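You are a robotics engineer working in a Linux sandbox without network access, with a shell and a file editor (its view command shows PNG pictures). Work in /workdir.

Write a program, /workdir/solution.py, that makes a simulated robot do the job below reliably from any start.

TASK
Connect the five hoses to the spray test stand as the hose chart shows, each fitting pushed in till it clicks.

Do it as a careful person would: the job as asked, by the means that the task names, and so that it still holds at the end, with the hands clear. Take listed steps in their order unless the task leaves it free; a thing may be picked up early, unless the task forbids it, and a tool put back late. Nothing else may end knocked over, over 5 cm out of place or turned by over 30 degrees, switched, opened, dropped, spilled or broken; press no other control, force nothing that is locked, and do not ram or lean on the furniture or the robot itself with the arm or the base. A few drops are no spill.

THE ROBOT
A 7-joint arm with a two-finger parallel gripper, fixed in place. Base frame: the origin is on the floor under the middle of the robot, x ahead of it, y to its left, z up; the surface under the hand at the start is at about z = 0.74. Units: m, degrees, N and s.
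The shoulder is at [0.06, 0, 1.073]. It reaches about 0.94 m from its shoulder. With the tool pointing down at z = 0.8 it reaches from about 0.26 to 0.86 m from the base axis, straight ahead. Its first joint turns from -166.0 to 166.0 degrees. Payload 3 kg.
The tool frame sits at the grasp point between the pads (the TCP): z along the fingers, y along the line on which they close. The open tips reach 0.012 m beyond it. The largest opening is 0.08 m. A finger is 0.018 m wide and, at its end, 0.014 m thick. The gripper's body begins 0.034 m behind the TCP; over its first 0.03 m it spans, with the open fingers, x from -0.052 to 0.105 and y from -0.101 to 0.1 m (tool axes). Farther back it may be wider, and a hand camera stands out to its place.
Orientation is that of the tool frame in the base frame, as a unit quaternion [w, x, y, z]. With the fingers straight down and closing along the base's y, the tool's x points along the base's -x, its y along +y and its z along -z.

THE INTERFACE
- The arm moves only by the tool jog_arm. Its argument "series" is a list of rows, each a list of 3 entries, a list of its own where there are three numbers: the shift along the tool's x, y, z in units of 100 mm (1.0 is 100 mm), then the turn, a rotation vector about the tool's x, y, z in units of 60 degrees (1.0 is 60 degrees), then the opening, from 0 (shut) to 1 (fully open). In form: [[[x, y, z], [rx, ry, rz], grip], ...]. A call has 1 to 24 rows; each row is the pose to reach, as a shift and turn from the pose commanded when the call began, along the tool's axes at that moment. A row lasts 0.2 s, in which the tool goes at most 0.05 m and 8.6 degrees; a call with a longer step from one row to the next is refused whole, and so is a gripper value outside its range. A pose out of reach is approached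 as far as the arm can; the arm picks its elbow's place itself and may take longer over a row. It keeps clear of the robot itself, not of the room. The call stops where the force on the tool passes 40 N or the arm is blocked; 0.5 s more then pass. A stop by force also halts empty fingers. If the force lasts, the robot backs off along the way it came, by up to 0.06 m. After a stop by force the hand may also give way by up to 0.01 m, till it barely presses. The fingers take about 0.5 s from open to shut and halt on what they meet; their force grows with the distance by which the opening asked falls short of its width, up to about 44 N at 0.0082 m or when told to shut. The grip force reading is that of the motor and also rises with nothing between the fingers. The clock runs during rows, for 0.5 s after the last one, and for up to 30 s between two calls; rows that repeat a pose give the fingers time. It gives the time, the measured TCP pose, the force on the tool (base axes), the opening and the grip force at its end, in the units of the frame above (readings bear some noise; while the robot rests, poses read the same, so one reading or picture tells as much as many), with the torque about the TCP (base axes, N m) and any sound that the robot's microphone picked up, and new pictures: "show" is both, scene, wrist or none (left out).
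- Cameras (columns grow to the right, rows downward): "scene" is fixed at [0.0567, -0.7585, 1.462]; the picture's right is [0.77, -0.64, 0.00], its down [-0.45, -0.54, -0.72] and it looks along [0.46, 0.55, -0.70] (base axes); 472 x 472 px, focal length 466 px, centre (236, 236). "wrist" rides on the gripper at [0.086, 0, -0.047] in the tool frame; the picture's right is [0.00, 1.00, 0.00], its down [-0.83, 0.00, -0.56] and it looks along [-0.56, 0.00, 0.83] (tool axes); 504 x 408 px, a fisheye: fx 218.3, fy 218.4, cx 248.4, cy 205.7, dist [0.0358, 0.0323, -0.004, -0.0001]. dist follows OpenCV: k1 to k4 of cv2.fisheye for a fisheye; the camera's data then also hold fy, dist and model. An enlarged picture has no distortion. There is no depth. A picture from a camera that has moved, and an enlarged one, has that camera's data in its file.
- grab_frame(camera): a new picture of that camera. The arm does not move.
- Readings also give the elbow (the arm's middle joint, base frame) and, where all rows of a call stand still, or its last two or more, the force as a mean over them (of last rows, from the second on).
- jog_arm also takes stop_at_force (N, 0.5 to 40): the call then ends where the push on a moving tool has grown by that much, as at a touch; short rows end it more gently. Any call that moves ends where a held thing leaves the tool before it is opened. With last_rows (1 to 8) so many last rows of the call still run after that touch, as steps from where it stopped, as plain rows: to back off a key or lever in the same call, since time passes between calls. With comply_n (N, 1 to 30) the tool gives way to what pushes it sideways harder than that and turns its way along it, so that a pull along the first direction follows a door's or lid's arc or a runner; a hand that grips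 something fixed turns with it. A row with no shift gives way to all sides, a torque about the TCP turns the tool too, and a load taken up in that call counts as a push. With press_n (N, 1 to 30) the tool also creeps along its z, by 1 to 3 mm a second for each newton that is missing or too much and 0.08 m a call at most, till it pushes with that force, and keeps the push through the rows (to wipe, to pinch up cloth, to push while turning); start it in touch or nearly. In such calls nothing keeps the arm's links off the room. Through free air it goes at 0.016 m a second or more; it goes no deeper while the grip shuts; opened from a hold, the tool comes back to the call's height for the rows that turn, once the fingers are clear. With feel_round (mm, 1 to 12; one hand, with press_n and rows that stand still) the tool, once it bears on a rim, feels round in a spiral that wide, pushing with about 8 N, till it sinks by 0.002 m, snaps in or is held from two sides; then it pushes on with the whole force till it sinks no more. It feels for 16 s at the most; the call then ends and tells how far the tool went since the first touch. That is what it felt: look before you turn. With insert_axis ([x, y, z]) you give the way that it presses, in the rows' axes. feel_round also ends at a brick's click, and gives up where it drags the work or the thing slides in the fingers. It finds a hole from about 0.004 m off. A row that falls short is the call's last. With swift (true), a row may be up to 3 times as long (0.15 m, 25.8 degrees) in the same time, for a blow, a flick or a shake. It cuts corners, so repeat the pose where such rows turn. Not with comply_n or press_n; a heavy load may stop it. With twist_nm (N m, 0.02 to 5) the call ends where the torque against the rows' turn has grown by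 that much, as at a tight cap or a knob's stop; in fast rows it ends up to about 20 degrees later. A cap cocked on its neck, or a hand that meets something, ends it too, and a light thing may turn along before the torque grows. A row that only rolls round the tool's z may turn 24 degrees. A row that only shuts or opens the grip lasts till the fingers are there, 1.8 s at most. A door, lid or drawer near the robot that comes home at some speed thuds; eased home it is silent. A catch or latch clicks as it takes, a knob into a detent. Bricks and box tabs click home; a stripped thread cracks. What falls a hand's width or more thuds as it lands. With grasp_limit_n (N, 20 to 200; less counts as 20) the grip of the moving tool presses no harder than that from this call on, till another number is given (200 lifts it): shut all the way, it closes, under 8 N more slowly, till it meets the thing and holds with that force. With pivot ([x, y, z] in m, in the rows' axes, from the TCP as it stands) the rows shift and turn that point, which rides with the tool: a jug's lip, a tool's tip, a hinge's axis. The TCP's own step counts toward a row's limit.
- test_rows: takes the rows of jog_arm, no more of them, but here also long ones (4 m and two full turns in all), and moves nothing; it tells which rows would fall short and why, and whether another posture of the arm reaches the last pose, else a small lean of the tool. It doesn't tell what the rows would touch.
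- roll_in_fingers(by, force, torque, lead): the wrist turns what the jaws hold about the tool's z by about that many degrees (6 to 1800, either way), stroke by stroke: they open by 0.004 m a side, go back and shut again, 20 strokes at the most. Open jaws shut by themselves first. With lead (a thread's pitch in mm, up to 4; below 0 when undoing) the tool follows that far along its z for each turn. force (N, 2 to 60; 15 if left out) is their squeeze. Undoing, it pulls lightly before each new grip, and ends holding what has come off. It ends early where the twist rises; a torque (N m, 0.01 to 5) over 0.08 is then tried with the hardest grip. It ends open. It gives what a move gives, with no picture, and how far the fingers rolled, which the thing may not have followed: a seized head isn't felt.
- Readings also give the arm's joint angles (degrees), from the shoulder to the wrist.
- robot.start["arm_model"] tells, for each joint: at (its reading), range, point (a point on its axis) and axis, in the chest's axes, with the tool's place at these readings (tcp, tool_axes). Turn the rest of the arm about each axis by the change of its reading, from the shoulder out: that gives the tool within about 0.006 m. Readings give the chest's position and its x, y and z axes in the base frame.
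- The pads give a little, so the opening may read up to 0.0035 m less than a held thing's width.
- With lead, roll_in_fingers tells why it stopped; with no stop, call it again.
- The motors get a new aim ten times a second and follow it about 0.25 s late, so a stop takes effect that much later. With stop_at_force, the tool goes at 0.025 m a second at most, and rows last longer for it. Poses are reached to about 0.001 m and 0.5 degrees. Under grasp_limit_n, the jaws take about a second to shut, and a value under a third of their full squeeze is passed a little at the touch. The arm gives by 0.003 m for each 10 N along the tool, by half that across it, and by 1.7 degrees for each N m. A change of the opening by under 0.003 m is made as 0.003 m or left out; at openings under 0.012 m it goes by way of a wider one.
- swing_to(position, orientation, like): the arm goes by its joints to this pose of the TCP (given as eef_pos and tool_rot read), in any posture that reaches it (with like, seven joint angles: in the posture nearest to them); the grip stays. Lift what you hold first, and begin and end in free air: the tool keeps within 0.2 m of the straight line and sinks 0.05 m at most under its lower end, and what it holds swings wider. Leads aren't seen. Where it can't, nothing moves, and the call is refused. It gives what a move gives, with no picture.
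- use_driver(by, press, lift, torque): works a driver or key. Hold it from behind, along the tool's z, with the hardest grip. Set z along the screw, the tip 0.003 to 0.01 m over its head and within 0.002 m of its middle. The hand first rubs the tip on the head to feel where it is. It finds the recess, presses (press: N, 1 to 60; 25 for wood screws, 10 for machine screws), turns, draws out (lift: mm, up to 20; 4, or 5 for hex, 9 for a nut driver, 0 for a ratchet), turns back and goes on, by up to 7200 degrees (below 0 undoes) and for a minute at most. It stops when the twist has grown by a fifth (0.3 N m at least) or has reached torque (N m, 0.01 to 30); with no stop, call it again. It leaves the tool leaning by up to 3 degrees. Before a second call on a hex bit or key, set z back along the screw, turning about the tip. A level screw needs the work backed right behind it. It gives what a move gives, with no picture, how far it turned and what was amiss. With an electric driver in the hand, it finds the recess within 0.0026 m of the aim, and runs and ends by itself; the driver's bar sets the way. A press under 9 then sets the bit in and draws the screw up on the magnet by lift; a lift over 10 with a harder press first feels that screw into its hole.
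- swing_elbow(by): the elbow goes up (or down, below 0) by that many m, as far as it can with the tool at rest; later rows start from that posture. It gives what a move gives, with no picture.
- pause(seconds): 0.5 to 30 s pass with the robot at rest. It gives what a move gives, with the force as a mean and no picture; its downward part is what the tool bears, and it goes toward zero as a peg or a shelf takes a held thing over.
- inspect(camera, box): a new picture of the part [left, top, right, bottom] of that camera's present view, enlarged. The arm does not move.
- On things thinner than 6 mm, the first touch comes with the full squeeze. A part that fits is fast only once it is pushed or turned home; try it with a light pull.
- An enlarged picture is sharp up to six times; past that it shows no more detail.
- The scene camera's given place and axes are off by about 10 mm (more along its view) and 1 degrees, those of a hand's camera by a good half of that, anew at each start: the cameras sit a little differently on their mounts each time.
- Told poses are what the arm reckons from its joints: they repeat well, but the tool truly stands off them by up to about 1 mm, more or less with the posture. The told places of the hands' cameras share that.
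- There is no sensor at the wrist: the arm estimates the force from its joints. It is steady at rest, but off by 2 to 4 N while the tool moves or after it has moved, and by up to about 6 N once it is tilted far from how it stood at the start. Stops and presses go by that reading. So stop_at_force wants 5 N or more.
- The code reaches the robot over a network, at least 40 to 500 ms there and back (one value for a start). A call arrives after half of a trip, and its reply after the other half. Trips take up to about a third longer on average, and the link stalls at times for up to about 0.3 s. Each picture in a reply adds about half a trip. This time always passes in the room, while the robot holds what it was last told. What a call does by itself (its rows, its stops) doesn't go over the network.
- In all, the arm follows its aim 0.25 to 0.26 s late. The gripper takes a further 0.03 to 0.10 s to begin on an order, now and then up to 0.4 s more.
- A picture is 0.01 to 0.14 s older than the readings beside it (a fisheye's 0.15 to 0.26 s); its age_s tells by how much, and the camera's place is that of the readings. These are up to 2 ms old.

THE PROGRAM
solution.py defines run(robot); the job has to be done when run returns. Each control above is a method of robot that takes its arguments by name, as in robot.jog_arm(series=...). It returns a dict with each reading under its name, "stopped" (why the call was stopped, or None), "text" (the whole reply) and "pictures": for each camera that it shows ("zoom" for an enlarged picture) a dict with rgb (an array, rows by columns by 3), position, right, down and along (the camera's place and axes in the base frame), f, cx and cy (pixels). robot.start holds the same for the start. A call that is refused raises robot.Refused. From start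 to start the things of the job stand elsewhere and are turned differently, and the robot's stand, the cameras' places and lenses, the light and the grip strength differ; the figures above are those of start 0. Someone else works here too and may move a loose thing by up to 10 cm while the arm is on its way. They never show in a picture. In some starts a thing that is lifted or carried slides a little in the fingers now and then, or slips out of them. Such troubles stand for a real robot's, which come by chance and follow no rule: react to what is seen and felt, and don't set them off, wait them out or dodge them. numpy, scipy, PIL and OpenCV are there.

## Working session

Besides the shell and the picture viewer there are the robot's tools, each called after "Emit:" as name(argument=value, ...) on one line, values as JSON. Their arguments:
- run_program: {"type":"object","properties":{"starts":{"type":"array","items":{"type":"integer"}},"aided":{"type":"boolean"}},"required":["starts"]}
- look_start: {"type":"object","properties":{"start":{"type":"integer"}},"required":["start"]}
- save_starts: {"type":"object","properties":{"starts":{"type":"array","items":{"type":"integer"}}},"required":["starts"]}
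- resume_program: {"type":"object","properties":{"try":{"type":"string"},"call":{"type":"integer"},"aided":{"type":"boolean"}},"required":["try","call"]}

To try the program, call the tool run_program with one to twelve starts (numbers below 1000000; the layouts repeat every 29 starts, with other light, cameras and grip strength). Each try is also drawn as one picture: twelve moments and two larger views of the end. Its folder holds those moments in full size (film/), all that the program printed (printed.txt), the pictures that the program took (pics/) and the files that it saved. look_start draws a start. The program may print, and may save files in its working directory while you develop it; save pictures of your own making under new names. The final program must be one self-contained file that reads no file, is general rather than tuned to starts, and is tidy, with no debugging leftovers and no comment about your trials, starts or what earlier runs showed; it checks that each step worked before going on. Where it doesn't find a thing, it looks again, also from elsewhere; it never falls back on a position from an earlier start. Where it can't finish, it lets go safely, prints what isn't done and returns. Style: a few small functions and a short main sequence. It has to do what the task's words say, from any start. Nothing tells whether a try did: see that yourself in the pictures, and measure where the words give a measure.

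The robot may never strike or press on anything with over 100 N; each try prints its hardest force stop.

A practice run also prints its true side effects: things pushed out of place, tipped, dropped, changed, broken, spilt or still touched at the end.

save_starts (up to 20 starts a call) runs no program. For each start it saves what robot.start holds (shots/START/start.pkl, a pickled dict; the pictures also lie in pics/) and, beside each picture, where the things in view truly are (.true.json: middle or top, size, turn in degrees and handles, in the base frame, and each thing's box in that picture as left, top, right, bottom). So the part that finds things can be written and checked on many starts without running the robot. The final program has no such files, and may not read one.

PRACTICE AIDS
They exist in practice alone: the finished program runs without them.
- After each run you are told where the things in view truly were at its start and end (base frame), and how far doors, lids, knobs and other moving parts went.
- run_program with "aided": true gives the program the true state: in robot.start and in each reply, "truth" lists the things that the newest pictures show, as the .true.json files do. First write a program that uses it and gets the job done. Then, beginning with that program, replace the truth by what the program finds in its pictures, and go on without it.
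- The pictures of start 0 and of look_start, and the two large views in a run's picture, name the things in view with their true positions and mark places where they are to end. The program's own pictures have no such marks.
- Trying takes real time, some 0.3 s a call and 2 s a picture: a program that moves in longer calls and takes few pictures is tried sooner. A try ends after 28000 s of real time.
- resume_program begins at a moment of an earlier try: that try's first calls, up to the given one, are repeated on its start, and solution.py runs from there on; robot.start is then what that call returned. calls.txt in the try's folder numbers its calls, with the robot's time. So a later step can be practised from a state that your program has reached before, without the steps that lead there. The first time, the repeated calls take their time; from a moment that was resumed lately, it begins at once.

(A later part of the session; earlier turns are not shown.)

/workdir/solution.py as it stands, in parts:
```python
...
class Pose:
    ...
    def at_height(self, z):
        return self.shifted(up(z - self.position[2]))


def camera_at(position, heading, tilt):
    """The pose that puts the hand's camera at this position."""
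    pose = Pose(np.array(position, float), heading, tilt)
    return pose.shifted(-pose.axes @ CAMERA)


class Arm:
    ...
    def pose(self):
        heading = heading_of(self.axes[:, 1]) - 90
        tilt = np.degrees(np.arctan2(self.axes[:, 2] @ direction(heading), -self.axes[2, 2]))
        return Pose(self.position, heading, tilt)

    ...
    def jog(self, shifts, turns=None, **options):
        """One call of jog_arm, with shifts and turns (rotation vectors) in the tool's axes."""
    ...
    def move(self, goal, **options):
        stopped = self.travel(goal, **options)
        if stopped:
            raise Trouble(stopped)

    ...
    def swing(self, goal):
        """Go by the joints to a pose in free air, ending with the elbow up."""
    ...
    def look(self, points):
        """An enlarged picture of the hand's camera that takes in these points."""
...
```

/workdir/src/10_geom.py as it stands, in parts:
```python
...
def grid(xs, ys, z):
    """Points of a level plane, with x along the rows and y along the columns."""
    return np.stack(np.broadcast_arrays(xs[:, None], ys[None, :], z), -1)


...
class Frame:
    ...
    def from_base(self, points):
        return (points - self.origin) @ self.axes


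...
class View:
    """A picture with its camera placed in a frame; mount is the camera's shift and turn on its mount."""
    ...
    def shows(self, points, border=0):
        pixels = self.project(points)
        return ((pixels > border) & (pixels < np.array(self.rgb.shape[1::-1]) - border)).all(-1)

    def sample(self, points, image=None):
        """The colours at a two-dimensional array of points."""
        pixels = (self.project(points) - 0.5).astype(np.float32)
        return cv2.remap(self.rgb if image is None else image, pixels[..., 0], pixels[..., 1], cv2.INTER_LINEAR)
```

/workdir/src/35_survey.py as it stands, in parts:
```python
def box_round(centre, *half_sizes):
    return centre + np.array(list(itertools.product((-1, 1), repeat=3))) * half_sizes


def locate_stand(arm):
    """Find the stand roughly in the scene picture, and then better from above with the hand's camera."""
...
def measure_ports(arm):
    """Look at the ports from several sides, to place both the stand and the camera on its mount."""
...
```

View /workdir/tmp/a.png

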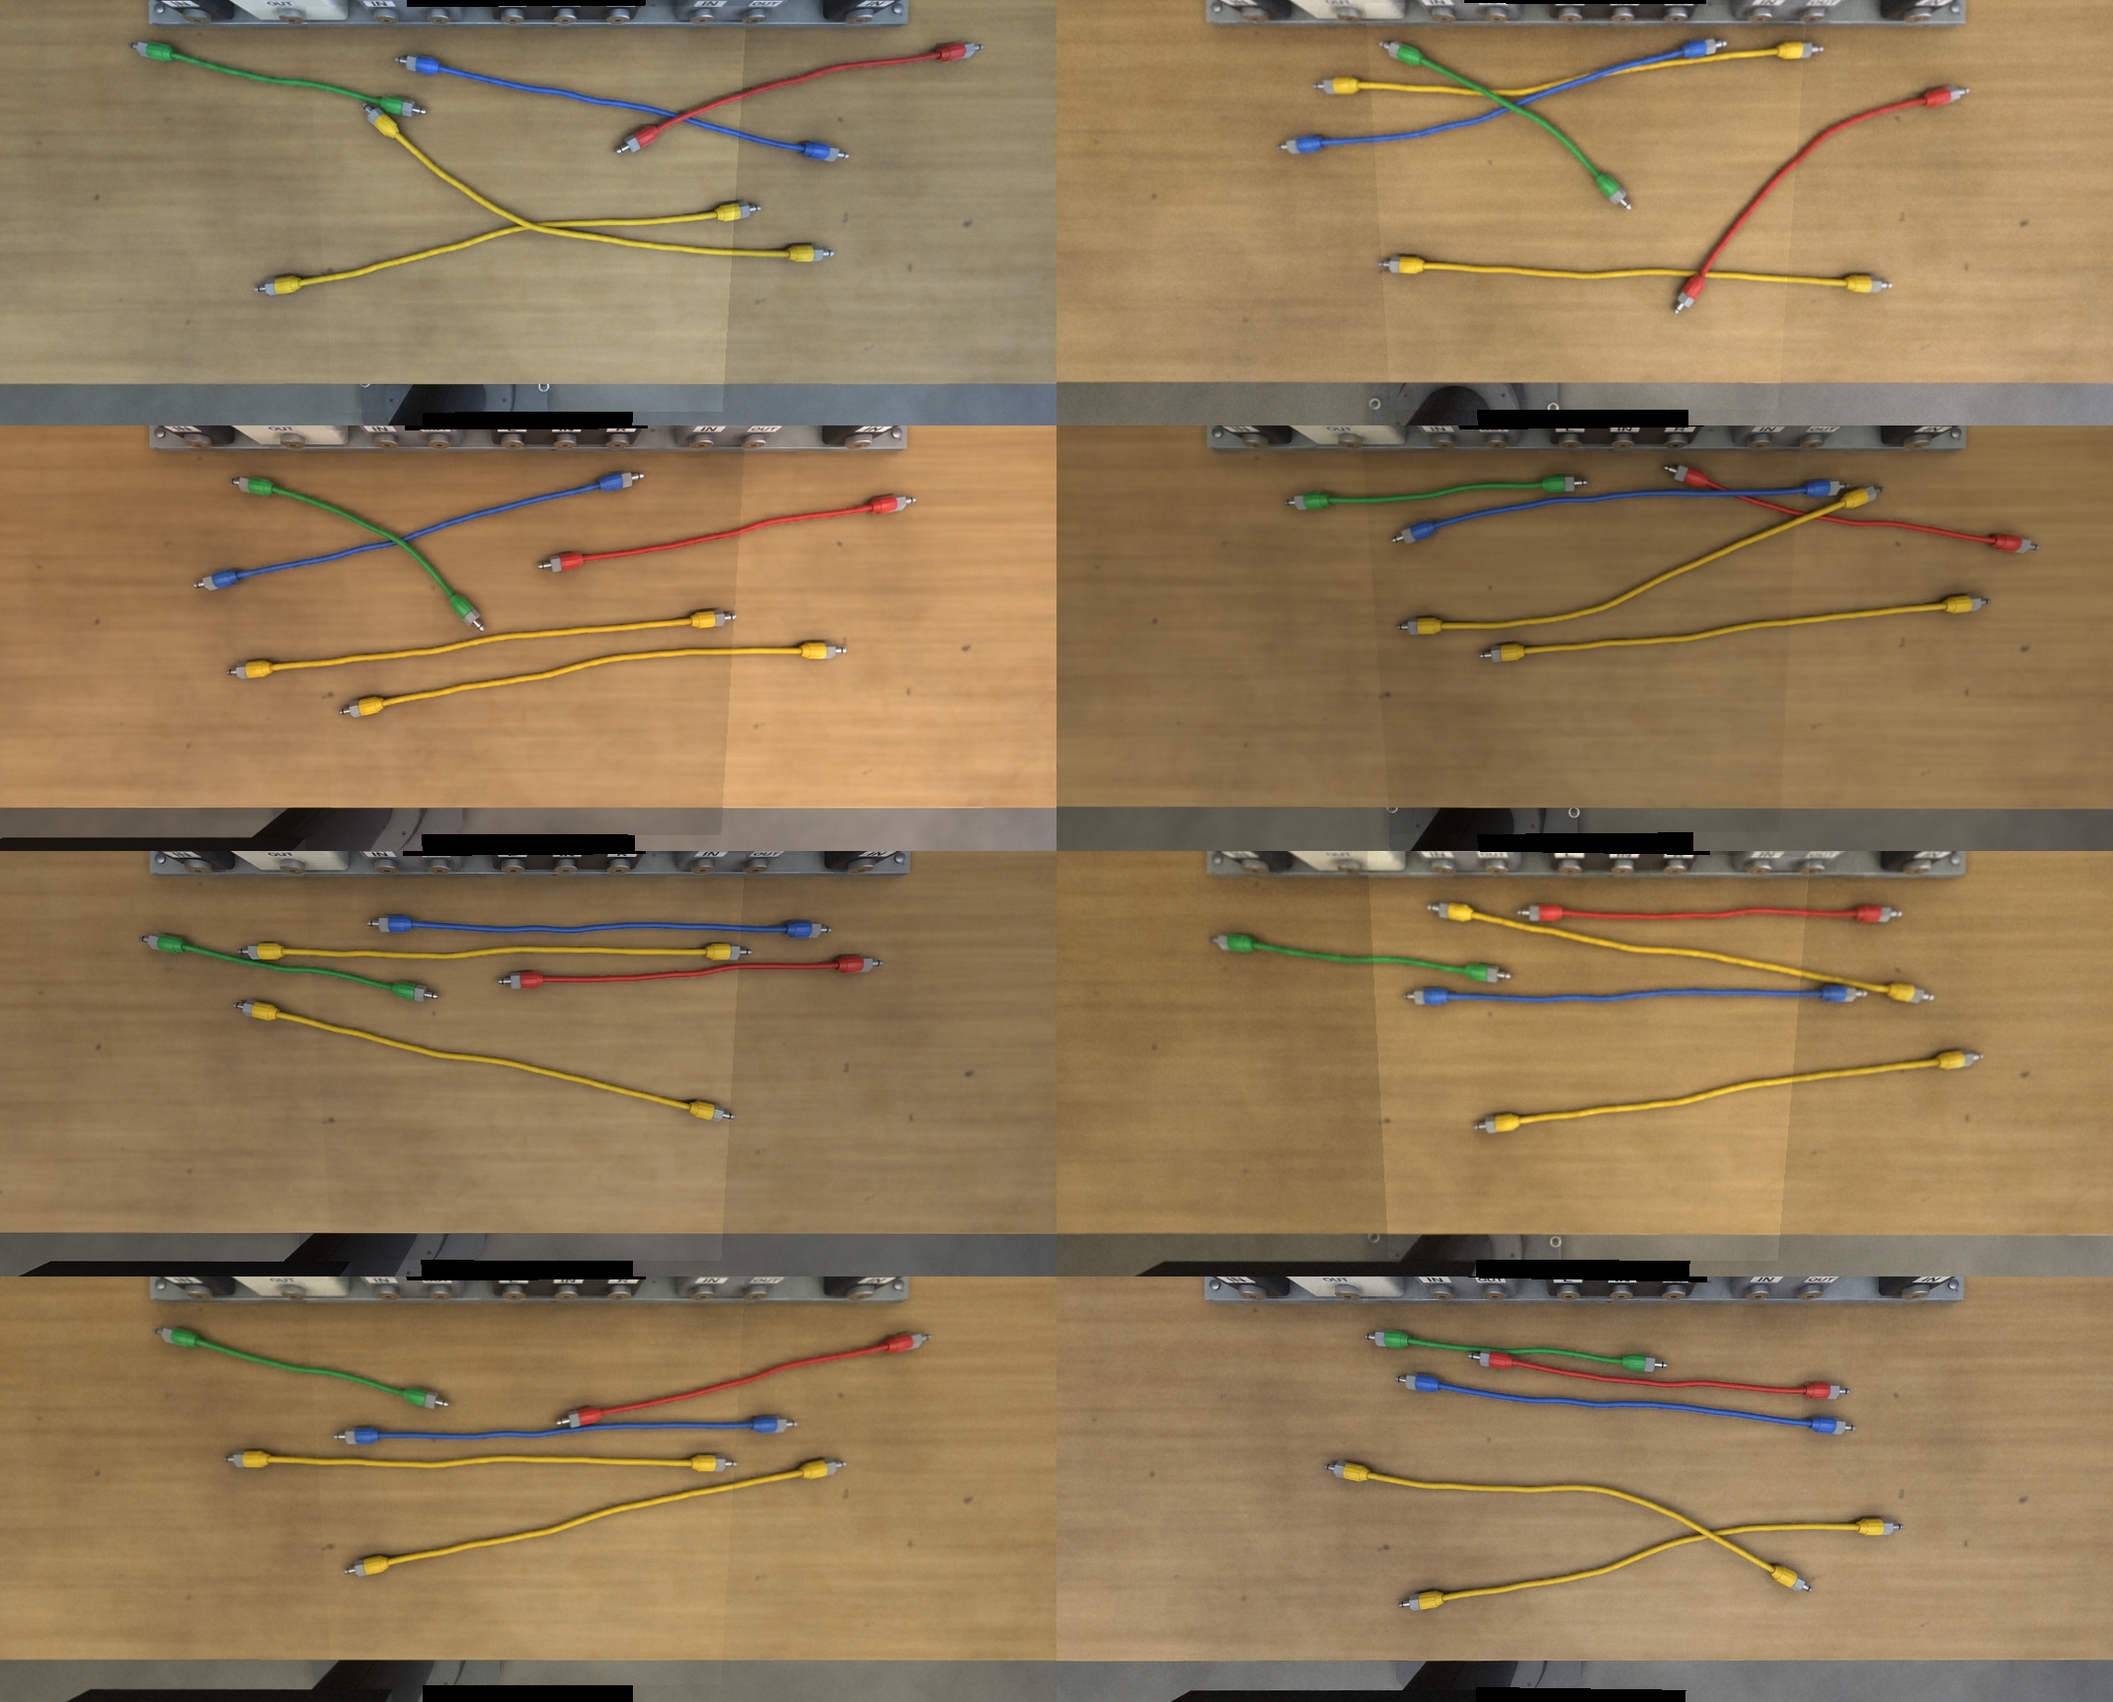

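```bash
cd /workdir && cat > dev/t_col.py <<'E'
import pickle,glob
exec(''.join(open(f).read() for f in sorted(glob.glob('src/*.py'))))
np.set_printoptions(precision=2,suppress=True,linewidth=200)
import collections
S=collections.defaultdict(list)
crops=[]
for f in sorted(glob.glob('runs/*/data.pkl')):
    d=pickle.load(open(f,'rb')); fr=Frame(*d['frame'])
    X=grid(np.arange(-0.35,0.0,0.001),np.arange(-0.85,0.22,0.001),0.006)
    row=[]
    for k in range(3):
        v=View(d['tiles'][k],fr,d['mount']); m=v.shows(X,1); im=v.sample(X).astype(float)
        wood=np.median(im[m],0); S['wood'].append(wood)
        F=np.log(im+10)-np.log(wood+10); ab=np.stack([F[...,0]-F[...,1],F[...,1]-F[...,2],F[...,1]],-1)
        S['woodsd'].append(np.percentile(np.abs(ab[m]),90,axis=0))
        for t in d['truth']:
            if 'fitting' in t['name']:
                c=fr.from_base(np.array(t['centre'])); i,j=int((c[0]+0.35)*1e3),int((c[1]+0.85)*1e3)
                if not m[i,j]: continue
                p=ab[i-10:i+11,j-14:j+15].reshape(-1,3); n=np.hypot(p[:,0],p[:,1]); 
                col=t['name'].split()[0]
                key={'yellow':p[:,1],'red':p[:,0],'green':-p[:,0]+p[:,1]*0.3,'blue':-p[:,1]}[col]
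                S[col].append(np.median(p[np.argsort(-key)[:100]],0))
                if col!='blue': S['grey'].append(np.median(p[np.argsort(p[:,1]+p[:,0]*(0 if col=='green' else 1))[:60]],0))
    for p in d['loc'][:5]:
        row.append(cv2.resize(p['rgb'],(300,300),interpolation=cv2.INTER_AREA))
    while len(row)<5: row.append(row[0]*0)
    crops.append(np.hstack(row))
for k,v in S.items():
    v=np.array(v); print(k,len(v),np.percentile(v,[0,10,50,90,100],axis=0).T)
cv2.imwrite('tmp/a.png',np.vstack(crops[:4])[...,::-1])
E
python dev/t_col.py
```

```text
wood 24 [[123.  135.3 153.  174.2 200. ]
 [ 99.  110.9 128.  143.2 155. ]
 [ 65.   72.2  86.5 105.4 108. ]]
woodsd 24 [[0.02 0.02 0.03 0.03 0.04]
 [0.03 0.04 0.05 0.09 0.13]
 [0.12 0.13 0.19 0.28 0.29]]
green 19 [[-1.05 -1.03 -1.   -0.95 -0.94]
 [ 0.27  0.29  0.31  0.33  0.34]
 [-0.02  0.01  0.05  0.09  0.1 ]]
grey 79 [[-0.87 -0.21 -0.2  -0.18 -0.18]
 [-0.84 -0.35 -0.33 -0.32  0.23]
 [-2.74  0.06  0.12  0.21  0.28]]
yellow 44 [[-0.01 -0.    0.01  0.02  0.03]
 [ 0.83  0.87  0.93  0.99  1.02]
 [ 0.04  0.09  0.17  0.26  0.3 ]]
blue 21 [[-0.69 -0.68 -0.65 -0.62 -0.58]
 [-0.91 -0.91 -0.9  -0.89 -0.85]
 [-0.48 -0.44 -0.38 -0.3  -0.26]]
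red 16 [[ 0.73  0.79  0.83  0.88  0.89]
 [-0.25 -0.25 -0.22 -0.21 -0.19]
 [-0.88 -0.87 -0.82 -0.71 -0.64]]
```

View /workdir/tmp/a.png

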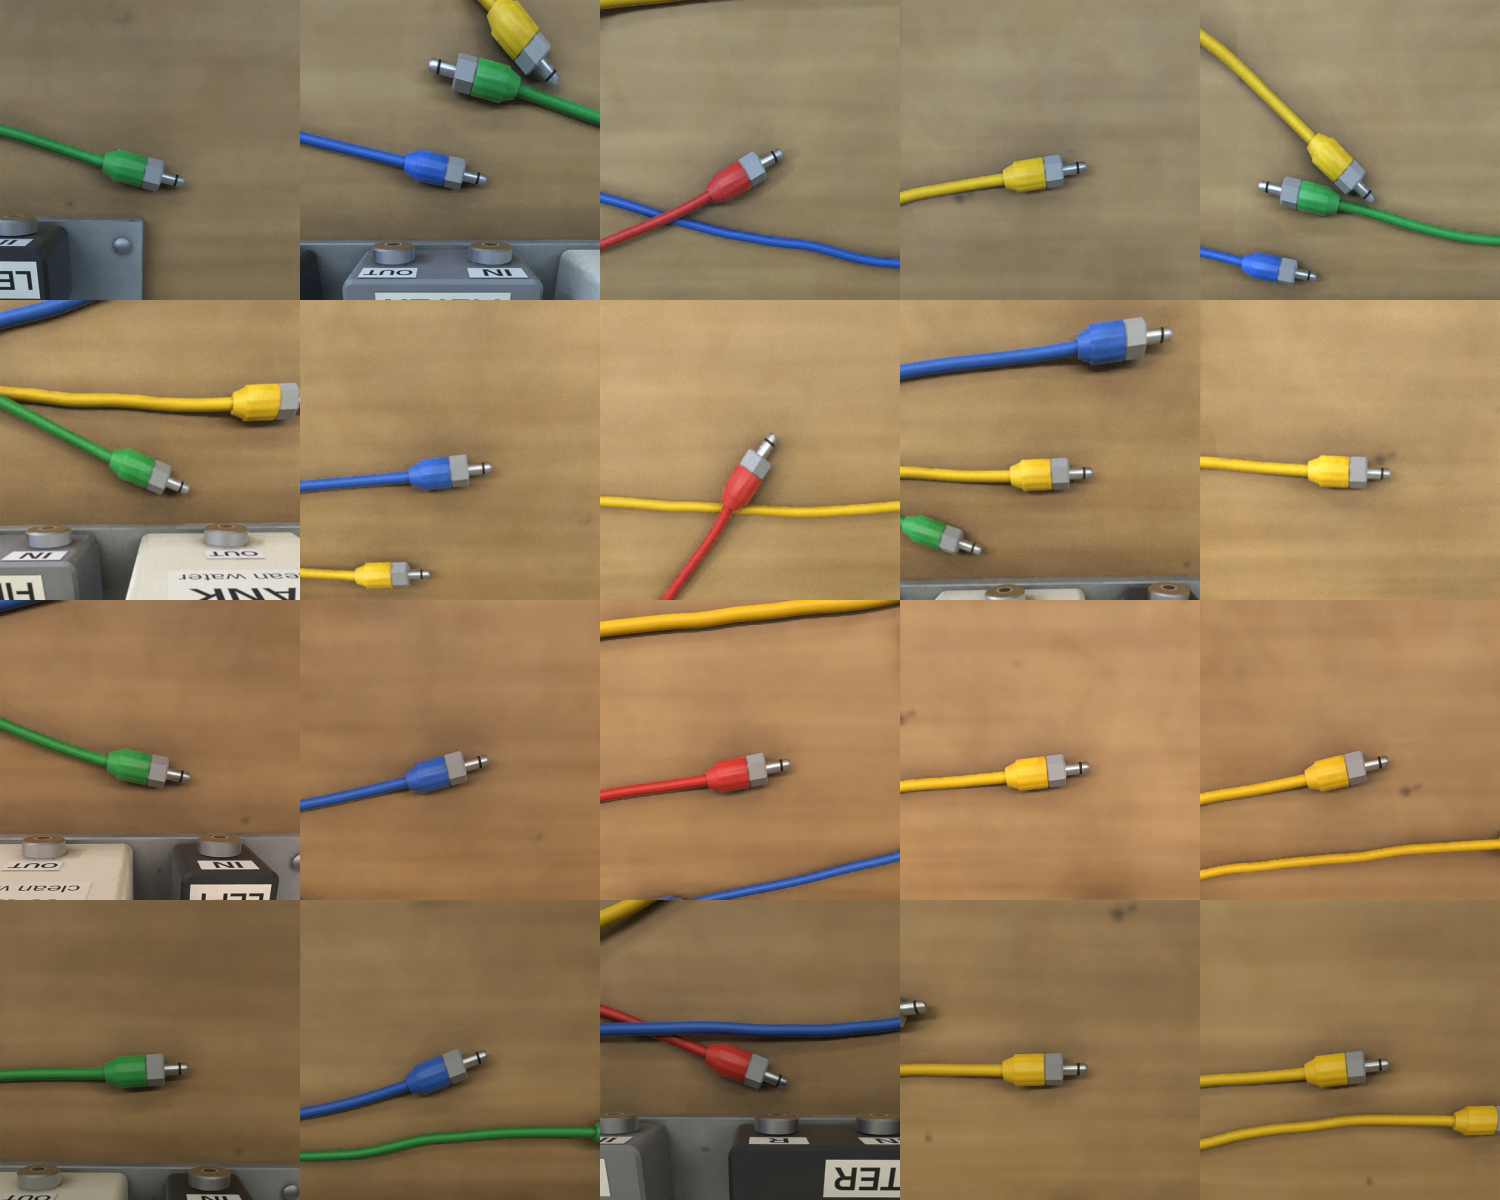

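```bash
cd /workdir && sed -i '/print("stand", frame, score)/d; /print(arm.frame, arm.mount, holes)/d' src/35_survey.py && cat > dev/e8.py <<'E'
import pickle
def run(robot):
    arm=Arm(robot)
    locate_stand(arm); measure_ports(arm)
    arm.move(arm.pose.at_height(0.22))
    arm.swing(camera_at((-0.16,-0.315,0.52),0,-25)); arm.jog(np.zeros((1,3)))
    tiles=[arm.look(box_round(np.array([-0.17,y,0]),0.21,0.2,0)).picture for y in (0.03,-0.315,-0.66)]
    pickle.dump(dict(frame=(arm.frame.origin,arm.frame.yaw),mount=arm.mount,tiles=tiles,truth=robot.start['truth'],loc=[]),open('data.pkl','wb'))
E
cat src/*.py dev/e8.py > solution.py
```

```text
(no output)
```

Emit:
run_program(starts=[2,3,4,5,6,7,9,12,13,14,15], aided=true)

```text
start 2: the program ran to its end; ended at 25 s after 26 calls; force stops 0; side effects: none; picture: runs/012_start2/film.png
truly, at the start (base frame, m): green hose middle [0.519, 0.019, 0.744]; green hose fitting middle [0.515, 0.15, 0.748], turned -141.0 degrees; green hose fitting middle [0.523, -0.111, 0.748], turned -140.0 degrees; blue hose middle [0.497, -0.123, 0.745]; blue hose fitting middle [0.455, 0.083, 0.748], turned -164.0 degrees; blue hose fitting middle [0.543, -0.328, 0.753], turned -17.0 degrees; red hose middle [0.53, -0.413, 0.743]; red hose fitting middle [0.568, -0.25, 0.748], turned -127.0 degrees; red hose fitting middle [0.525, -0.583, 0.748], turned -166.0 degrees; yellow hose middle [0.413, -0.235, 0.743]; yellow hose fitting middle [0.366, -0.011, 0.748], turned -147.0 degrees; yellow hose fitting middle [0.396, -0.468, 0.748], turned 177.0 degrees; yellow hose middle [0.344, -0.28, 0.743]; yellow hose fitting middle [0.358, -0.045, 0.748], turned -176.0 degrees; yellow hose fitting middle [0.329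, -0.515, 0.748], turned 177.0 degrees
truly, at the end (base frame, m): green hose middle [0.519, 0.019, 0.744]; green hose fitting middle [0.515, 0.15, 0.748], turned -141.0 degrees; green hose fitting middle [0.523, -0.111, 0.748], turned -140.0 degrees; blue hose middle [0.497, -0.123, 0.745]; blue hose fitting middle [0.455, 0.083, 0.748], turned -164.0 degrees; blue hose fitting middle [0.543, -0.328, 0.753], turned -17.0 degrees; red hose middle [0.53, -0.413, 0.743]; red hose fitting middle [0.568, -0.25, 0.748], turned -127.0 degrees; red hose fitting middle [0.525, -0.583, 0.748], turned -166.0 degrees; yellow hose middle [0.413, -0.235, 0.743]; yellow hose fitting middle [0.366, -0.011, 0.748], turned -147.0 degrees; yellow hose fitting middle [0.396, -0.468, 0.748], turned 177.0 degrees; yellow hose middle [0.344, -0.28, 0.743]; yellow hose fitting middle [0.358, -0.045, 0.748], turned -176.0 degrees; yellow hose fitting middle [0.329, -0.515, 0.748], turned 177.0 degrees

start 3: the program ran to its end; ended at 31 s after 26 calls; force stops 0; side effects: none; picture: runs/012_start3/film.png
truly, at the start (base frame, m): green hose middle [0.459, -0.059, 0.744]; green hose fitting middle [0.447, 0.07, 0.748], turned -140.0 degrees; green hose fitting middle [0.472, -0.189, 0.748], turned -136.0 degrees; blue hose middle [0.445, -0.264, 0.743]; blue hose fitting middle [0.428, -0.054, 0.748], turned -166.0 degrees; blue hose fitting middle [0.463, -0.474, 0.748], turned -168.0 degrees; red hose middle [0.487, -0.464, 0.743]; red hose fitting middle [0.48, -0.293, 0.748], turned 158.0 degrees; red hose fitting middle [0.493, -0.634, 0.748], turned -162.0 degrees; yellow hose middle [0.416, -0.124, 0.746]; yellow hose fitting middle [0.397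, 0.108, 0.748], turned -174.0 degrees; yellow hose fitting middle [0.486, -0.347, 0.753], turned -105.0 degrees; yellow hose middle [0.376, -0.353, 0.743]; yellow hose fitting middle [0.314, -0.126, 0.748], turned -158.0 degrees; yellow hose fitting middle [0.438, -0.58, 0.748], turned -155.0 degrees
truly, at the end (base frame, m): green hose middle [0.459, -0.059, 0.744]; green hose fitting middle [0.447, 0.07, 0.748], turned -140.0 degrees; green hose fitting middle [0.472, -0.189, 0.748], turned -136.0 degrees; blue hose middle [0.445, -0.264, 0.743]; blue hose fitting middle [0.428, -0.054, 0.748], turned -166.0 degrees; blue hose fitting middle [0.463, -0.474, 0.748], turned -168.0 degrees; red hose middle [0.487, -0.464, 0.743]; red hose fitting middle [0.48, -0.293, 0.748], turned 158.0 degrees; red hose fitting middle [0.493, -0.634, 0.748], turned -162.0 degrees; yellow hose middle [0.416, -0.124, 0.746]; yellow hose fitting middle [0.397, 0.108, 0.748], turned -174.0 degrees; yellow hose fitting middle [0.486, -0.347, 0.753], turned -105.0 degrees; yellow hose middle [0.376, -0.353, 0.743]; yellow hose fitting middle [0.314, -0.126, 0.748], turned -158.0 degrees; yellow hose fitting middle [0.438, -0.58, 0.748], turned -155.0 degrees

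start 4: the program crashed; ended at 6 s after 4 calls; force stops 0; side effects: none; picture: runs/012_start4/film.png
truly, at the start (base frame, m): green hose middle [0.475, -0.079, 0.746]; green hose fitting middle [0.411, 0.035, 0.748], turned -63.0 degrees; green hose fitting middle [0.539, -0.192, 0.748], turned 87.0 degrees; blue hose middle [0.494, -0.27, 0.745]; blue hose fitting middle [0.562, -0.074, 0.748], turned -122.0 degrees; blue hose fitting middle [0.459, -0.477, 0.748], turned 178.0 degrees; red hose middle [0.511, -0.499, 0.743]; red hose fitting middle [0.522, -0.329, 0.748], turned -170.0 degrees; red hose fitting middle [0.5, -0.669, 0.748], turned -168.0 degrees; yellow hose middle [0.456, -0.095, 0.743]; yellow hose fitting middle [0.501, 0.136, 0.748], turned 178.0 degrees; yellow hose fitting middle [0.425, -0.328, 0.748], turned 179.0 degrees; yellow hose middle [0.32, -0.224, 0.743]; yellow hose fitting middle [0.31, 0.012, 0.748], turned -172.0 degrees; yellow hose fitting middle [0.33, -0.459, 0.748], turned -172.0 degrees
truly, at the end (base frame, m): green hose middle [0.475, -0.079, 0.746]; green hose fitting middle [0.539, -0.192, 0.748], turned 87.0 degrees; blue hose middle [0.494, -0.27, 0.745]; blue hose fitting middle [0.459, -0.477, 0.748], turned 178.0 degrees; red hose middle [0.511, -0.499, 0.743]; red hose fitting middle [0.522, -0.329, 0.748], turned -170.0 degrees; red hose fitting middle [0.5, -0.669, 0.748], turned -168.0 degrees; yellow hose middle [0.456, -0.095, 0.743]; yellow hose fitting middle [0.425, -0.328, 0.748], turned 179.0 degrees; yellow hose middle [0.32, -0.224, 0.743]; yellow hose fitting middle [0.31, 0.012, 0.748], turned -172.0 degrees; yellow hose fitting middle [0.33, -0.459, 0.748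], turned -172.0 degrees; hose chart middle [0.855, -0.251, 0.873], turned -89.0 degrees
Traceback (most recent call last):
  File "solution.py", line 374, in run
    locate_stand(arm); measure_ports(arm)
                       ~~~~~~~~~~~~~^^^^^
  File "solution.py", line 365, in measure_ports
    arm.jog(np.zeros((1, 3)))
    ~~~~~~~^^^^^^^^^^^^^^^^^^
  File "solution.py", line 187, in jog
    self.reading = self.robot.jog_arm(series=rows, **options)
                   ~~~~~~~~~~~~~~~~~~^^^^^^^^^^^^^^^^^^^^^^^^
Refused: 1.00125 is not a number from 0 to 1

start 5: the program crashed; ended at 7 s after 4 calls; force stops 0; side effects: none; picture: runs/012_start5/film.png
truly, at the start (base frame, m): green hose middle [0.489, -0.044, 0.744]; green hose fitting middle [0.49, 0.087, 0.748], turned -138.0 degrees; green hose fitting middle [0.488, -0.174, 0.748], turned -140.0 degrees; blue hose middle [0.51, -0.274, 0.743]; blue hose fitting middle [0.501, -0.064, 0.748], turned -165.0 degrees; blue hose fitting middle [0.518, -0.484, 0.748], turned -167.0 degrees; red hose middle [0.558, -0.554, 0.743]; red hose fitting middle [0.529, -0.386, 0.748], turned -157.0 degrees; red hose fitting middle [0.574, -0.724, 0.748], turned -162.0 degrees; yellow hose middle [0.421, -0.288, 0.743]; yellow hose fitting middle [0.438, -0.053, 0.748], turned -179.0 degrees; yellow hose fitting middle [0.404, -0.523, 0.748], turned -178.0 degrees; yellow hose middle [0.361, -0.343, 0.743]; yellow hose fitting middle [0.379, -0.108, 0.748], turned -179.0 degrees; yellow hose fitting middle [0.343, -0.577, 0.748], turned -179.0 degrees
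truly, at the end (base frame, m): green hose middle [0.489, -0.044, 0.744]; green hose fitting middle [0.49, 0.087, 0.748], turned -138.0 degrees; green hose fitting middle [0.488, -0.174, 0.748], turned -140.0 degrees; blue hose middle [0.51, -0.274, 0.743]; blue hose fitting middle [0.501, -0.064, 0.748], turned -165.0 degrees; blue hose fitting middle [0.518, -0.484, 0.748], turned -167.0 degrees; red hose middle [0.558, -0.554, 0.743]; red hose fitting middle [0.529, -0.386, 0.748], turned -157.0 degrees; red hose fitting middle [0.574, -0.724, 0.748], turned -162.0 degrees; yellow hose middle [0.421, -0.288, 0.743]; yellow hose fitting middle [0.438, -0.053, 0.748], turned -179.0 degrees; yellow hose fitting middle [0.404, -0.523, 0.748], turned -178.0 degrees; yellow hose middle [0.361, -0.343, 0.743]; yellow hose fitting middle [0.379, -0.108, 0.748], turned -179.0 degrees; hose chart middle [0.84, -0.259, 0.873], turned -88.0 degrees
Traceback (most recent call last):
  File "solution.py", line 374, in run
    locate_stand(arm); measure_ports(arm)
                       ~~~~~~~~~~~~~^^^^^
  File "solution.py", line 365, in measure_ports
    arm.jog(np.zeros((1, 3)))
    ~~~~~~~^^^^^^^^^^^^^^^^^^
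  File "solution.py", line 187, in jog
    self.reading = self.robot.jog_arm(series=rows, **options)
                   ~~~~~~~~~~~~~~~~~~^^^^^^^^^^^^^^^^^^^^^^^^
Refused: 1.00125 is not a number from 0 to 1

start 6: the program crashed; ended at 7 s after 4 calls; force stops 0; side effects: none; picture: runs/012_start6/film.png
truly, at the start (base frame, m): green hose middle [-0.008, 0.664, 0.744]; green hose fitting middle [-0.137, 0.685, 0.748], turned -66.0 degrees; green hose fitting middle [0.121, 0.644, 0.748], turned -67.0 degrees; blue hose middle [0.228, 0.583, 0.743]; blue hose fitting middle [0.019, 0.604, 0.748], turned -86.0 degrees; blue hose fitting middle [0.438, 0.561, 0.748], turned -87.0 degrees; red hose middle [0.416, 0.68, 0.743]; red hose fitting middle [0.246, 0.667, 0.748], turned -72.0 degrees; red hose fitting middle [0.586, 0.692, 0.748], turned -70.0 degrees; yellow hose middle [0.053, 0.573, 0.743]; yellow hose fitting middle [-0.182, 0.589, 0.748], turned -89.0 degrees; yellow hose fitting middle [0.288, 0.557, 0.748], turned -88.0 degrees; yellow hose middle [0.215, 0.513, 0.743]; yellow hose fitting middle [-0.02, 0.532, 0.748], turned -89.0 degrees; yellow hose fitting middle [0.45, 0.494, 0.748], turned -89.0 degrees
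truly, at the end (base frame, m): blue hose middle [0.228, 0.583, 0.743]; blue hose fitting middle [0.438, 0.561, 0.748], turned -87.0 degrees; red hose middle [0.416, 0.68, 0.743]; red hose fitting middle [0.246, 0.667, 0.748], turned -72.0 degrees; red hose fitting middle [0.586, 0.692, 0.748], turned -70.0 degrees; yellow hose middle [0.053, 0.573, 0.743]; yellow hose fitting middle [-0.182, 0.589, 0.748], turned -89.0 degrees; yellow hose fitting middle [0.288, 0.557, 0.748], turned -88.0 degrees; yellow hose middle [0.215, 0.513, 0.743]; yellow hose fitting middle [0.45, 0.494, 0.748], turned -89.0 degrees; hose chart middle [0.266, 1.002, 0.873], turned 4.0 degrees
Traceback (most recent call last):
  File "solution.py", line 374, in run
    locate_stand(arm); measure_ports(arm)
                       ~~~~~~~~~~~~~^^^^^
  File "solution.py", line 365, in measure_ports
    arm.jog(np.zeros((1, 3)))
    ~~~~~~~^^^^^^^^^^^^^^^^^^
  File "solution.py", line 187, in jog
    self.reading = self.robot.jog_arm(series=rows, **options)
                   ~~~~~~~~~~~~~~~~~~^^^^^^^^^^^^^^^^^^^^^^^^
Refused: 1.00125 is not a number from 0 to 1

start 7: the program ran to its end; ended at 29 s after 26 calls; force stops 0; side effects: none; picture: runs/012_start7/film.png
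truly, at the start (base frame, m): green hose middle [0.475, -0.045, 0.749]; green hose fitting middle [0.543, 0.064, 0.748], turned -118.0 degrees; green hose fitting middle [0.377, -0.128, 0.749], turned -157.0 degrees; blue hose middle [0.502, -0.175, 0.743]; blue hose fitting middle [0.503, 0.035, 0.748], turned -168.0 degrees; blue hose fitting middle [0.5, -0.385, 0.748], turned -170.0 degrees; red hose middle [0.411, -0.398, 0.743]; red hose fitting middle [0.375, -0.232, 0.748], turned -145.0 degrees; red hose fitting middle [0.45, -0.564, 0.748], turned -144.0 degrees; yellow hose middle [0.406, -0.106, 0.745]; yellow hose fitting middle [0.42, 0.129, 0.748], turned 179.0 degrees; yellow hose fitting middle [0.368, -0.336, 0.749], turned -82.0 degrees; yellow hose middle [0.317, -0.267, 0.743]; yellow hose fitting middle [0.323, -0.031, 0.748], turned -176.0 degrees; yellow hose fitting middle [0.311, -0.502, 0.748], turned -176.0 degrees
truly, at the end (base frame, m): green hose middle [0.475, -0.045, 0.749]; green hose fitting middle [0.543, 0.064, 0.748], turned -118.0 degrees; green hose fitting middle [0.377, -0.128, 0.749], turned -157.0 degrees; blue hose middle [0.502, -0.175, 0.743]; blue hose fitting middle [0.503, 0.035, 0.748], turned -168.0 degrees; blue hose fitting middle [0.5, -0.385, 0.748], turned -170.0 degrees; red hose middle [0.411, -0.398, 0.743]; red hose fitting middle [0.375, -0.232, 0.748], turned -145.0 degrees; red hose fitting middle [0.45, -0.564, 0.748], turned -144.0 degrees; yellow hose middle [0.406, -0.106, 0.745]; yellow hose fitting middle [0.42, 0.129, 0.748], turned 179.0 degrees; yellow hose fitting middle [0.368, -0.336, 0.749], turned -82.0 degrees; yellow hose middle [0.317, -0.267, 0.743]; yellow hose fitting middle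 [0.323, -0.031, 0.748], turned -176.0 degrees; yellow hose fitting middle [0.311, -0.502, 0.748], turned -176.0 degrees

start 9: the program ran to its end; ended at 28 s after 26 calls; force stops 0; side effects: none; picture: runs/012_start9/film.png
truly, at the start (base frame, m): green hose middle [0.517, 0.041, 0.744]; green hose fitting middle [0.528, 0.171, 0.748], turned -152.0 degrees; green hose fitting middle [0.505, -0.089, 0.748], turned -153.0 degrees; blue hose middle [0.413, -0.235, 0.745]; blue hose fitting middle [0.419, -0.029, 0.748], turned -30.0 degrees; blue hose fitting middle [0.449, -0.441, 0.748], turned -173.0 degrees; red hose middle [0.473, -0.405, 0.743]; red hose fitting middle [0.493, -0.236, 0.748], turned -173.0 degrees; red hose fitting middle [0.452, -0.575, 0.748], turned -171.0 degrees; yellow hose middle [0.434, -0.182, 0.743]; yellow hose fitting middle [0.46, 0.048, 0.748], turned -168.0 degrees; yellow hose fitting middle [0.407, -0.412, 0.748], turned -166.0 degrees; yellow hose middle [0.366, -0.328, 0.743]; yellow hose fitting middle [0.319, -0.097, 0.748], turned -163.0 degrees; yellow hose fitting middle [0.413, -0.559, 0.748], turned -163.0 degrees
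truly, at the end (base frame, m): green hose middle [0.517, 0.041, 0.744]; green hose fitting middle [0.528, 0.171, 0.748], turned -152.0 degrees; green hose fitting middle [0.505, -0.089, 0.748], turned -153.0 degrees; blue hose middle [0.413, -0.235, 0.745]; blue hose fitting middle [0.419, -0.029, 0.748], turned -30.0 degrees; blue hose fitting middle [0.449, -0.441, 0.748], turned -173.0 degrees; red hose middle [0.473, -0.405, 0.743]; red hose fitting middle [0.493, -0.236, 0.748], turned -173.0 degrees; red hose fitting middle [0.452, -0.575, 0.748], turned -171.0 degrees; yellow hose middle [0.434, -0.182, 0.743]; yellow hose fitting middle [0.46, 0.048, 0.748], turned -168.0 degrees; yellow hose fitting middle [0.407, -0.412, 0.748], turned -166.0 degrees; yellow hose middle [0.366, -0.328, 0.743]; yellow hose fitting middle [0.319, -0.097, 0.748], turned -163.0 degrees; yellow hose fitting middle [0.413, -0.559, 0.748], turned -163.0 degrees

start 12: the program ran to its end; ended at 29 s after 26 calls; force stops 0; side effects: none; picture: runs/012_start12/film.png
truly, at the start (base frame, m): green hose middle [0.508, -0.157, 0.744]; green hose fitting middle [0.512, -0.027, 0.748], turned -149.0 degrees; green hose fitting middle [0.504, -0.287, 0.748], turned -150.0 degrees; blue hose middle [0.483, -0.372, 0.743]; blue hose fitting middle [0.436, -0.167, 0.748], turned -158.0 degrees; blue hose fitting middle [0.531, -0.577, 0.748], turned -159.0 degrees; red hose middle [0.486, -0.525, 0.746]; red hose fitting middle [0.53, -0.361, 0.748], turned -111.0 degrees; red hose fitting middle [0.461, -0.694, 0.748], turned -169.0 degrees; yellow hose middle [0.411, -0.337, 0.743]; yellow hose fitting middle [0.398, -0.102, 0.748], turned -172.0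 degrees; yellow hose fitting middle [0.424, -0.572, 0.748], turned -171.0 degrees; yellow hose middle [0.331, -0.306, 0.743]; yellow hose fitting middle [0.325, -0.071, 0.748], turned -173.0 degrees; yellow hose fitting middle [0.338, -0.542, 0.748], turned -173.0 degrees
truly, at the end (base frame, m): green hose middle [0.508, -0.157, 0.744]; green hose fitting middle [0.512, -0.027, 0.748], turned -149.0 degrees; green hose fitting middle [0.504, -0.287, 0.748], turned -150.0 degrees; blue hose middle [0.483, -0.372, 0.743]; blue hose fitting middle [0.436, -0.167, 0.748], turned -158.0 degrees; blue hose fitting middle [0.531, -0.577, 0.748], turned -159.0 degrees; red hose middle [0.486, -0.525, 0.746]; red hose fitting middle [0.53, -0.361, 0.748], turned -111.0 degrees; red hose fitting middle [0.461, -0.694, 0.748], turned -169.0 degrees; yellow hose middle [0.411, -0.337, 0.743]; yellow hose fitting middle [0.398, -0.102, 0.748], turned -172.0 degrees; yellow hose fitting middle [0.424, -0.572, 0.748], turned -171.0 degrees; yellow hose middle [0.331, -0.306, 0.743]; yellow hose fitting middle [0.325, -0.071, 0.748], turned -173.0 degrees; yellow hose fitting middle [0.338, -0.542, 0.748], turned -173.0 degrees

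start 13: the program ran to its end; ended at 29 s after 26 calls; force stops 0; side effects: none; picture: runs/012_start13/film.png
truly, at the start (base frame, m): green hose middle [0.588, -0.089, 0.744]; green hose fitting middle [0.585, 0.042, 0.748], turned -131.0 degrees; green hose fitting middle [0.591, -0.219, 0.748], turned -117.0 degrees; blue hose middle [0.566, -0.278, 0.743]; blue hose fitting middle [0.553, -0.068, 0.748], turned -167.0 degrees; blue hose fitting middle [0.579, -0.488, 0.748], turned -168.0 degrees; red hose middle [0.558, -0.476, 0.743]; red hose fitting middle [0.535, -0.307, 0.748], turned -158.0 degrees; red hose fitting middle [0.581, -0.645, 0.748], turned -157.0 degrees; yellow hose middle [0.49, -0.078, 0.743]; yellow hose fitting middle [0.534, 0.153, 0.748], turned 176.0 degrees; yellow hose fitting middle [0.45, -0.31, 0.748], turned 179.0 degrees; yellow hose middle [0.502, -0.219, 0.745]; yellow hose fitting middle [0.448, 0.007, 0.748], turned -64.0 degrees; yellow hose fitting middle [0.517, -0.453, 0.748], turned -174.0 degrees
truly, at the end (base frame, m): green hose middle [0.588, -0.089, 0.744]; green hose fitting middle [0.585, 0.042, 0.748], turned -131.0 degrees; green hose fitting middle [0.591, -0.219, 0.748], turned -117.0 degrees; blue hose middle [0.566, -0.278, 0.743]; blue hose fitting middle [0.553, -0.068, 0.748], turned -167.0 degrees; blue hose fitting middle [0.579, -0.488, 0.748], turned -168.0 degrees; red hose middle [0.558, -0.476, 0.743]; red hose fitting middle [0.535, -0.307, 0.748], turned -158.0 degrees; red hose fitting middle [0.581, -0.645, 0.748], turned -157.0 degrees; yellow hose middle [0.49, -0.078, 0.743]; yellow hose fitting middle [0.534, 0.153, 0.748], turned 176.0 degrees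; yellow hose fitting middle [0.45, -0.31, 0.748], turned 179.0 degrees; yellow hose middle [0.502, -0.219, 0.745]; yellow hose fitting middle [0.448, 0.007, 0.748], turned -64.0 degrees; yellow hose fitting middle [0.517, -0.453, 0.748], turned -174.0 degrees

start 14: the program ran to its end; ended at 29 s after 26 calls; force stops 0; side effects: none; picture: runs/012_start14/film.png
truly, at the start (base frame, m): green hose middle [0.508, -0.116, 0.744]; green hose fitting middle [0.471, 0.009, 0.748], turned -130.0 degrees; green hose fitting middle [0.545, -0.241, 0.748], turned -131.0 degrees; blue hose middle [0.478, -0.282, 0.743]; blue hose fitting middle [0.428, -0.078, 0.748], turned -157.0 degrees; blue hose fitting middle [0.527, -0.487, 0.748], turned -158.0 degrees; red hose middle [0.452, -0.479, 0.743]; red hose fitting middle [0.467, -0.31, 0.748], turned -171.0 degrees; red hose fitting middle [0.437, -0.649, 0.748], turned -169.0 degrees; yellow hose middle [0.386, -0.221, 0.743]; yellow hose fitting middle [0.359, 0.013, 0.748], turned -168.0 degrees; yellow hose fitting middle [0.412, -0.455, 0.748], turned -168.0 degrees; yellow hose middle [0.331, -0.369, 0.743]; yellow hose fitting middle [0.283, -0.138, 0.748], turned -163.0 degrees; yellow hose fitting middle [0.379, -0.599, 0.748], turned -162.0 degrees
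truly, at the end (base frame, m): green hose middle [0.508, -0.116, 0.744]; green hose fitting middle [0.471, 0.009, 0.748], turned -130.0 degrees; green hose fitting middle [0.545, -0.241, 0.748], turned -131.0 degrees; blue hose middle [0.478, -0.282, 0.743]; blue hose fitting middle [0.428, -0.078, 0.748], turned -157.0 degrees; blue hose fitting middle [0.527, -0.487, 0.748], turned -158.0 degrees; red hose middle [0.452, -0.479, 0.743]; red hose fitting middle [0.467, -0.31, 0.748], turned -171.0 degrees; red hose fitting middle [0.437, -0.649, 0.748], turned -169.0 degrees; yellow hose middle [0.386, -0.221, 0.743]; yellow hose fitting middle [0.359, 0.013, 0.748], turned -168.0 degrees; yellow hose fitting middle [0.412, -0.455, 0.748], turned -168.0 degrees; yellow hose middle [0.331, -0.369, 0.743]; yellow hose fitting middle [0.283, -0.138, 0.748], turned -163.0 degrees; yellow hose fitting middle [0.379, -0.599, 0.748], turned -162.0 degrees

start 15: the program ran to its end; ended at 24 s after 26 calls; force stops 0; side effects: none; picture: runs/012_start15/film.png
truly, at the start (base frame, m): green hose middle [0.524, -0.058, 0.744]; green hose fitting middle [0.506, 0.072, 0.748], turned -131.0 degrees; green hose fitting middle [0.542, -0.187, 0.748], turned -124.0 degrees; blue hose middle [0.598, -0.133, 0.743]; blue hose fitting middle [0.607, 0.077, 0.748], turned -173.0 degrees; blue hose fitting middle [0.588, -0.344, 0.748], turned -174.0 degrees; red hose middle [0.563, -0.432, 0.743]; red hose fitting middle [0.52, -0.267, 0.748], turned -154.0 degrees; red hose fitting middle [0.606, -0.597, 0.748], turned -151.0 degrees; yellow hose middle [0.43, -0.172, 0.745]; yellow hose fitting middle [0.365, 0.052, 0.748], turned -161.0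 degrees; yellow hose fitting middle [0.546, -0.372, 0.754], turned -6.0 degrees; yellow hose middle [0.472, -0.251, 0.743]; yellow hose fitting middle [0.483, -0.016, 0.748], turned -176.0 degrees; yellow hose fitting middle [0.459, -0.486, 0.748], turned -174.0 degrees
truly, at the end (base frame, m): green hose middle [0.524, -0.058, 0.744]; green hose fitting middle [0.506, 0.072, 0.748], turned -131.0 degrees; green hose fitting middle [0.542, -0.187, 0.748], turned -124.0 degrees; blue hose middle [0.598, -0.133, 0.743]; blue hose fitting middle [0.607, 0.077, 0.748], turned -173.0 degrees; blue hose fitting middle [0.588, -0.344, 0.748], turned -174.0 degrees; red hose middle [0.563, -0.432, 0.743]; red hose fitting middle [0.52, -0.267, 0.748], turned -154.0 degrees; red hose fitting middle [0.606, -0.597, 0.748], turned -151.0 degrees; yellow hose middle [0.43, -0.172, 0.745]; yellow hose fitting middle [0.365, 0.052, 0.748], turned -161.0 degrees; yellow hose fitting middle [0.546, -0.372, 0.754], turned -6.0 degrees; yellow hose middle [0.472, -0.251, 0.743]; yellow hose fitting middle [0.483, -0.016, 0.748], turned -176.0 degrees; yellow hose fitting middle [0.459, -0.486, 0.748], turned -174.0 degrees
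```

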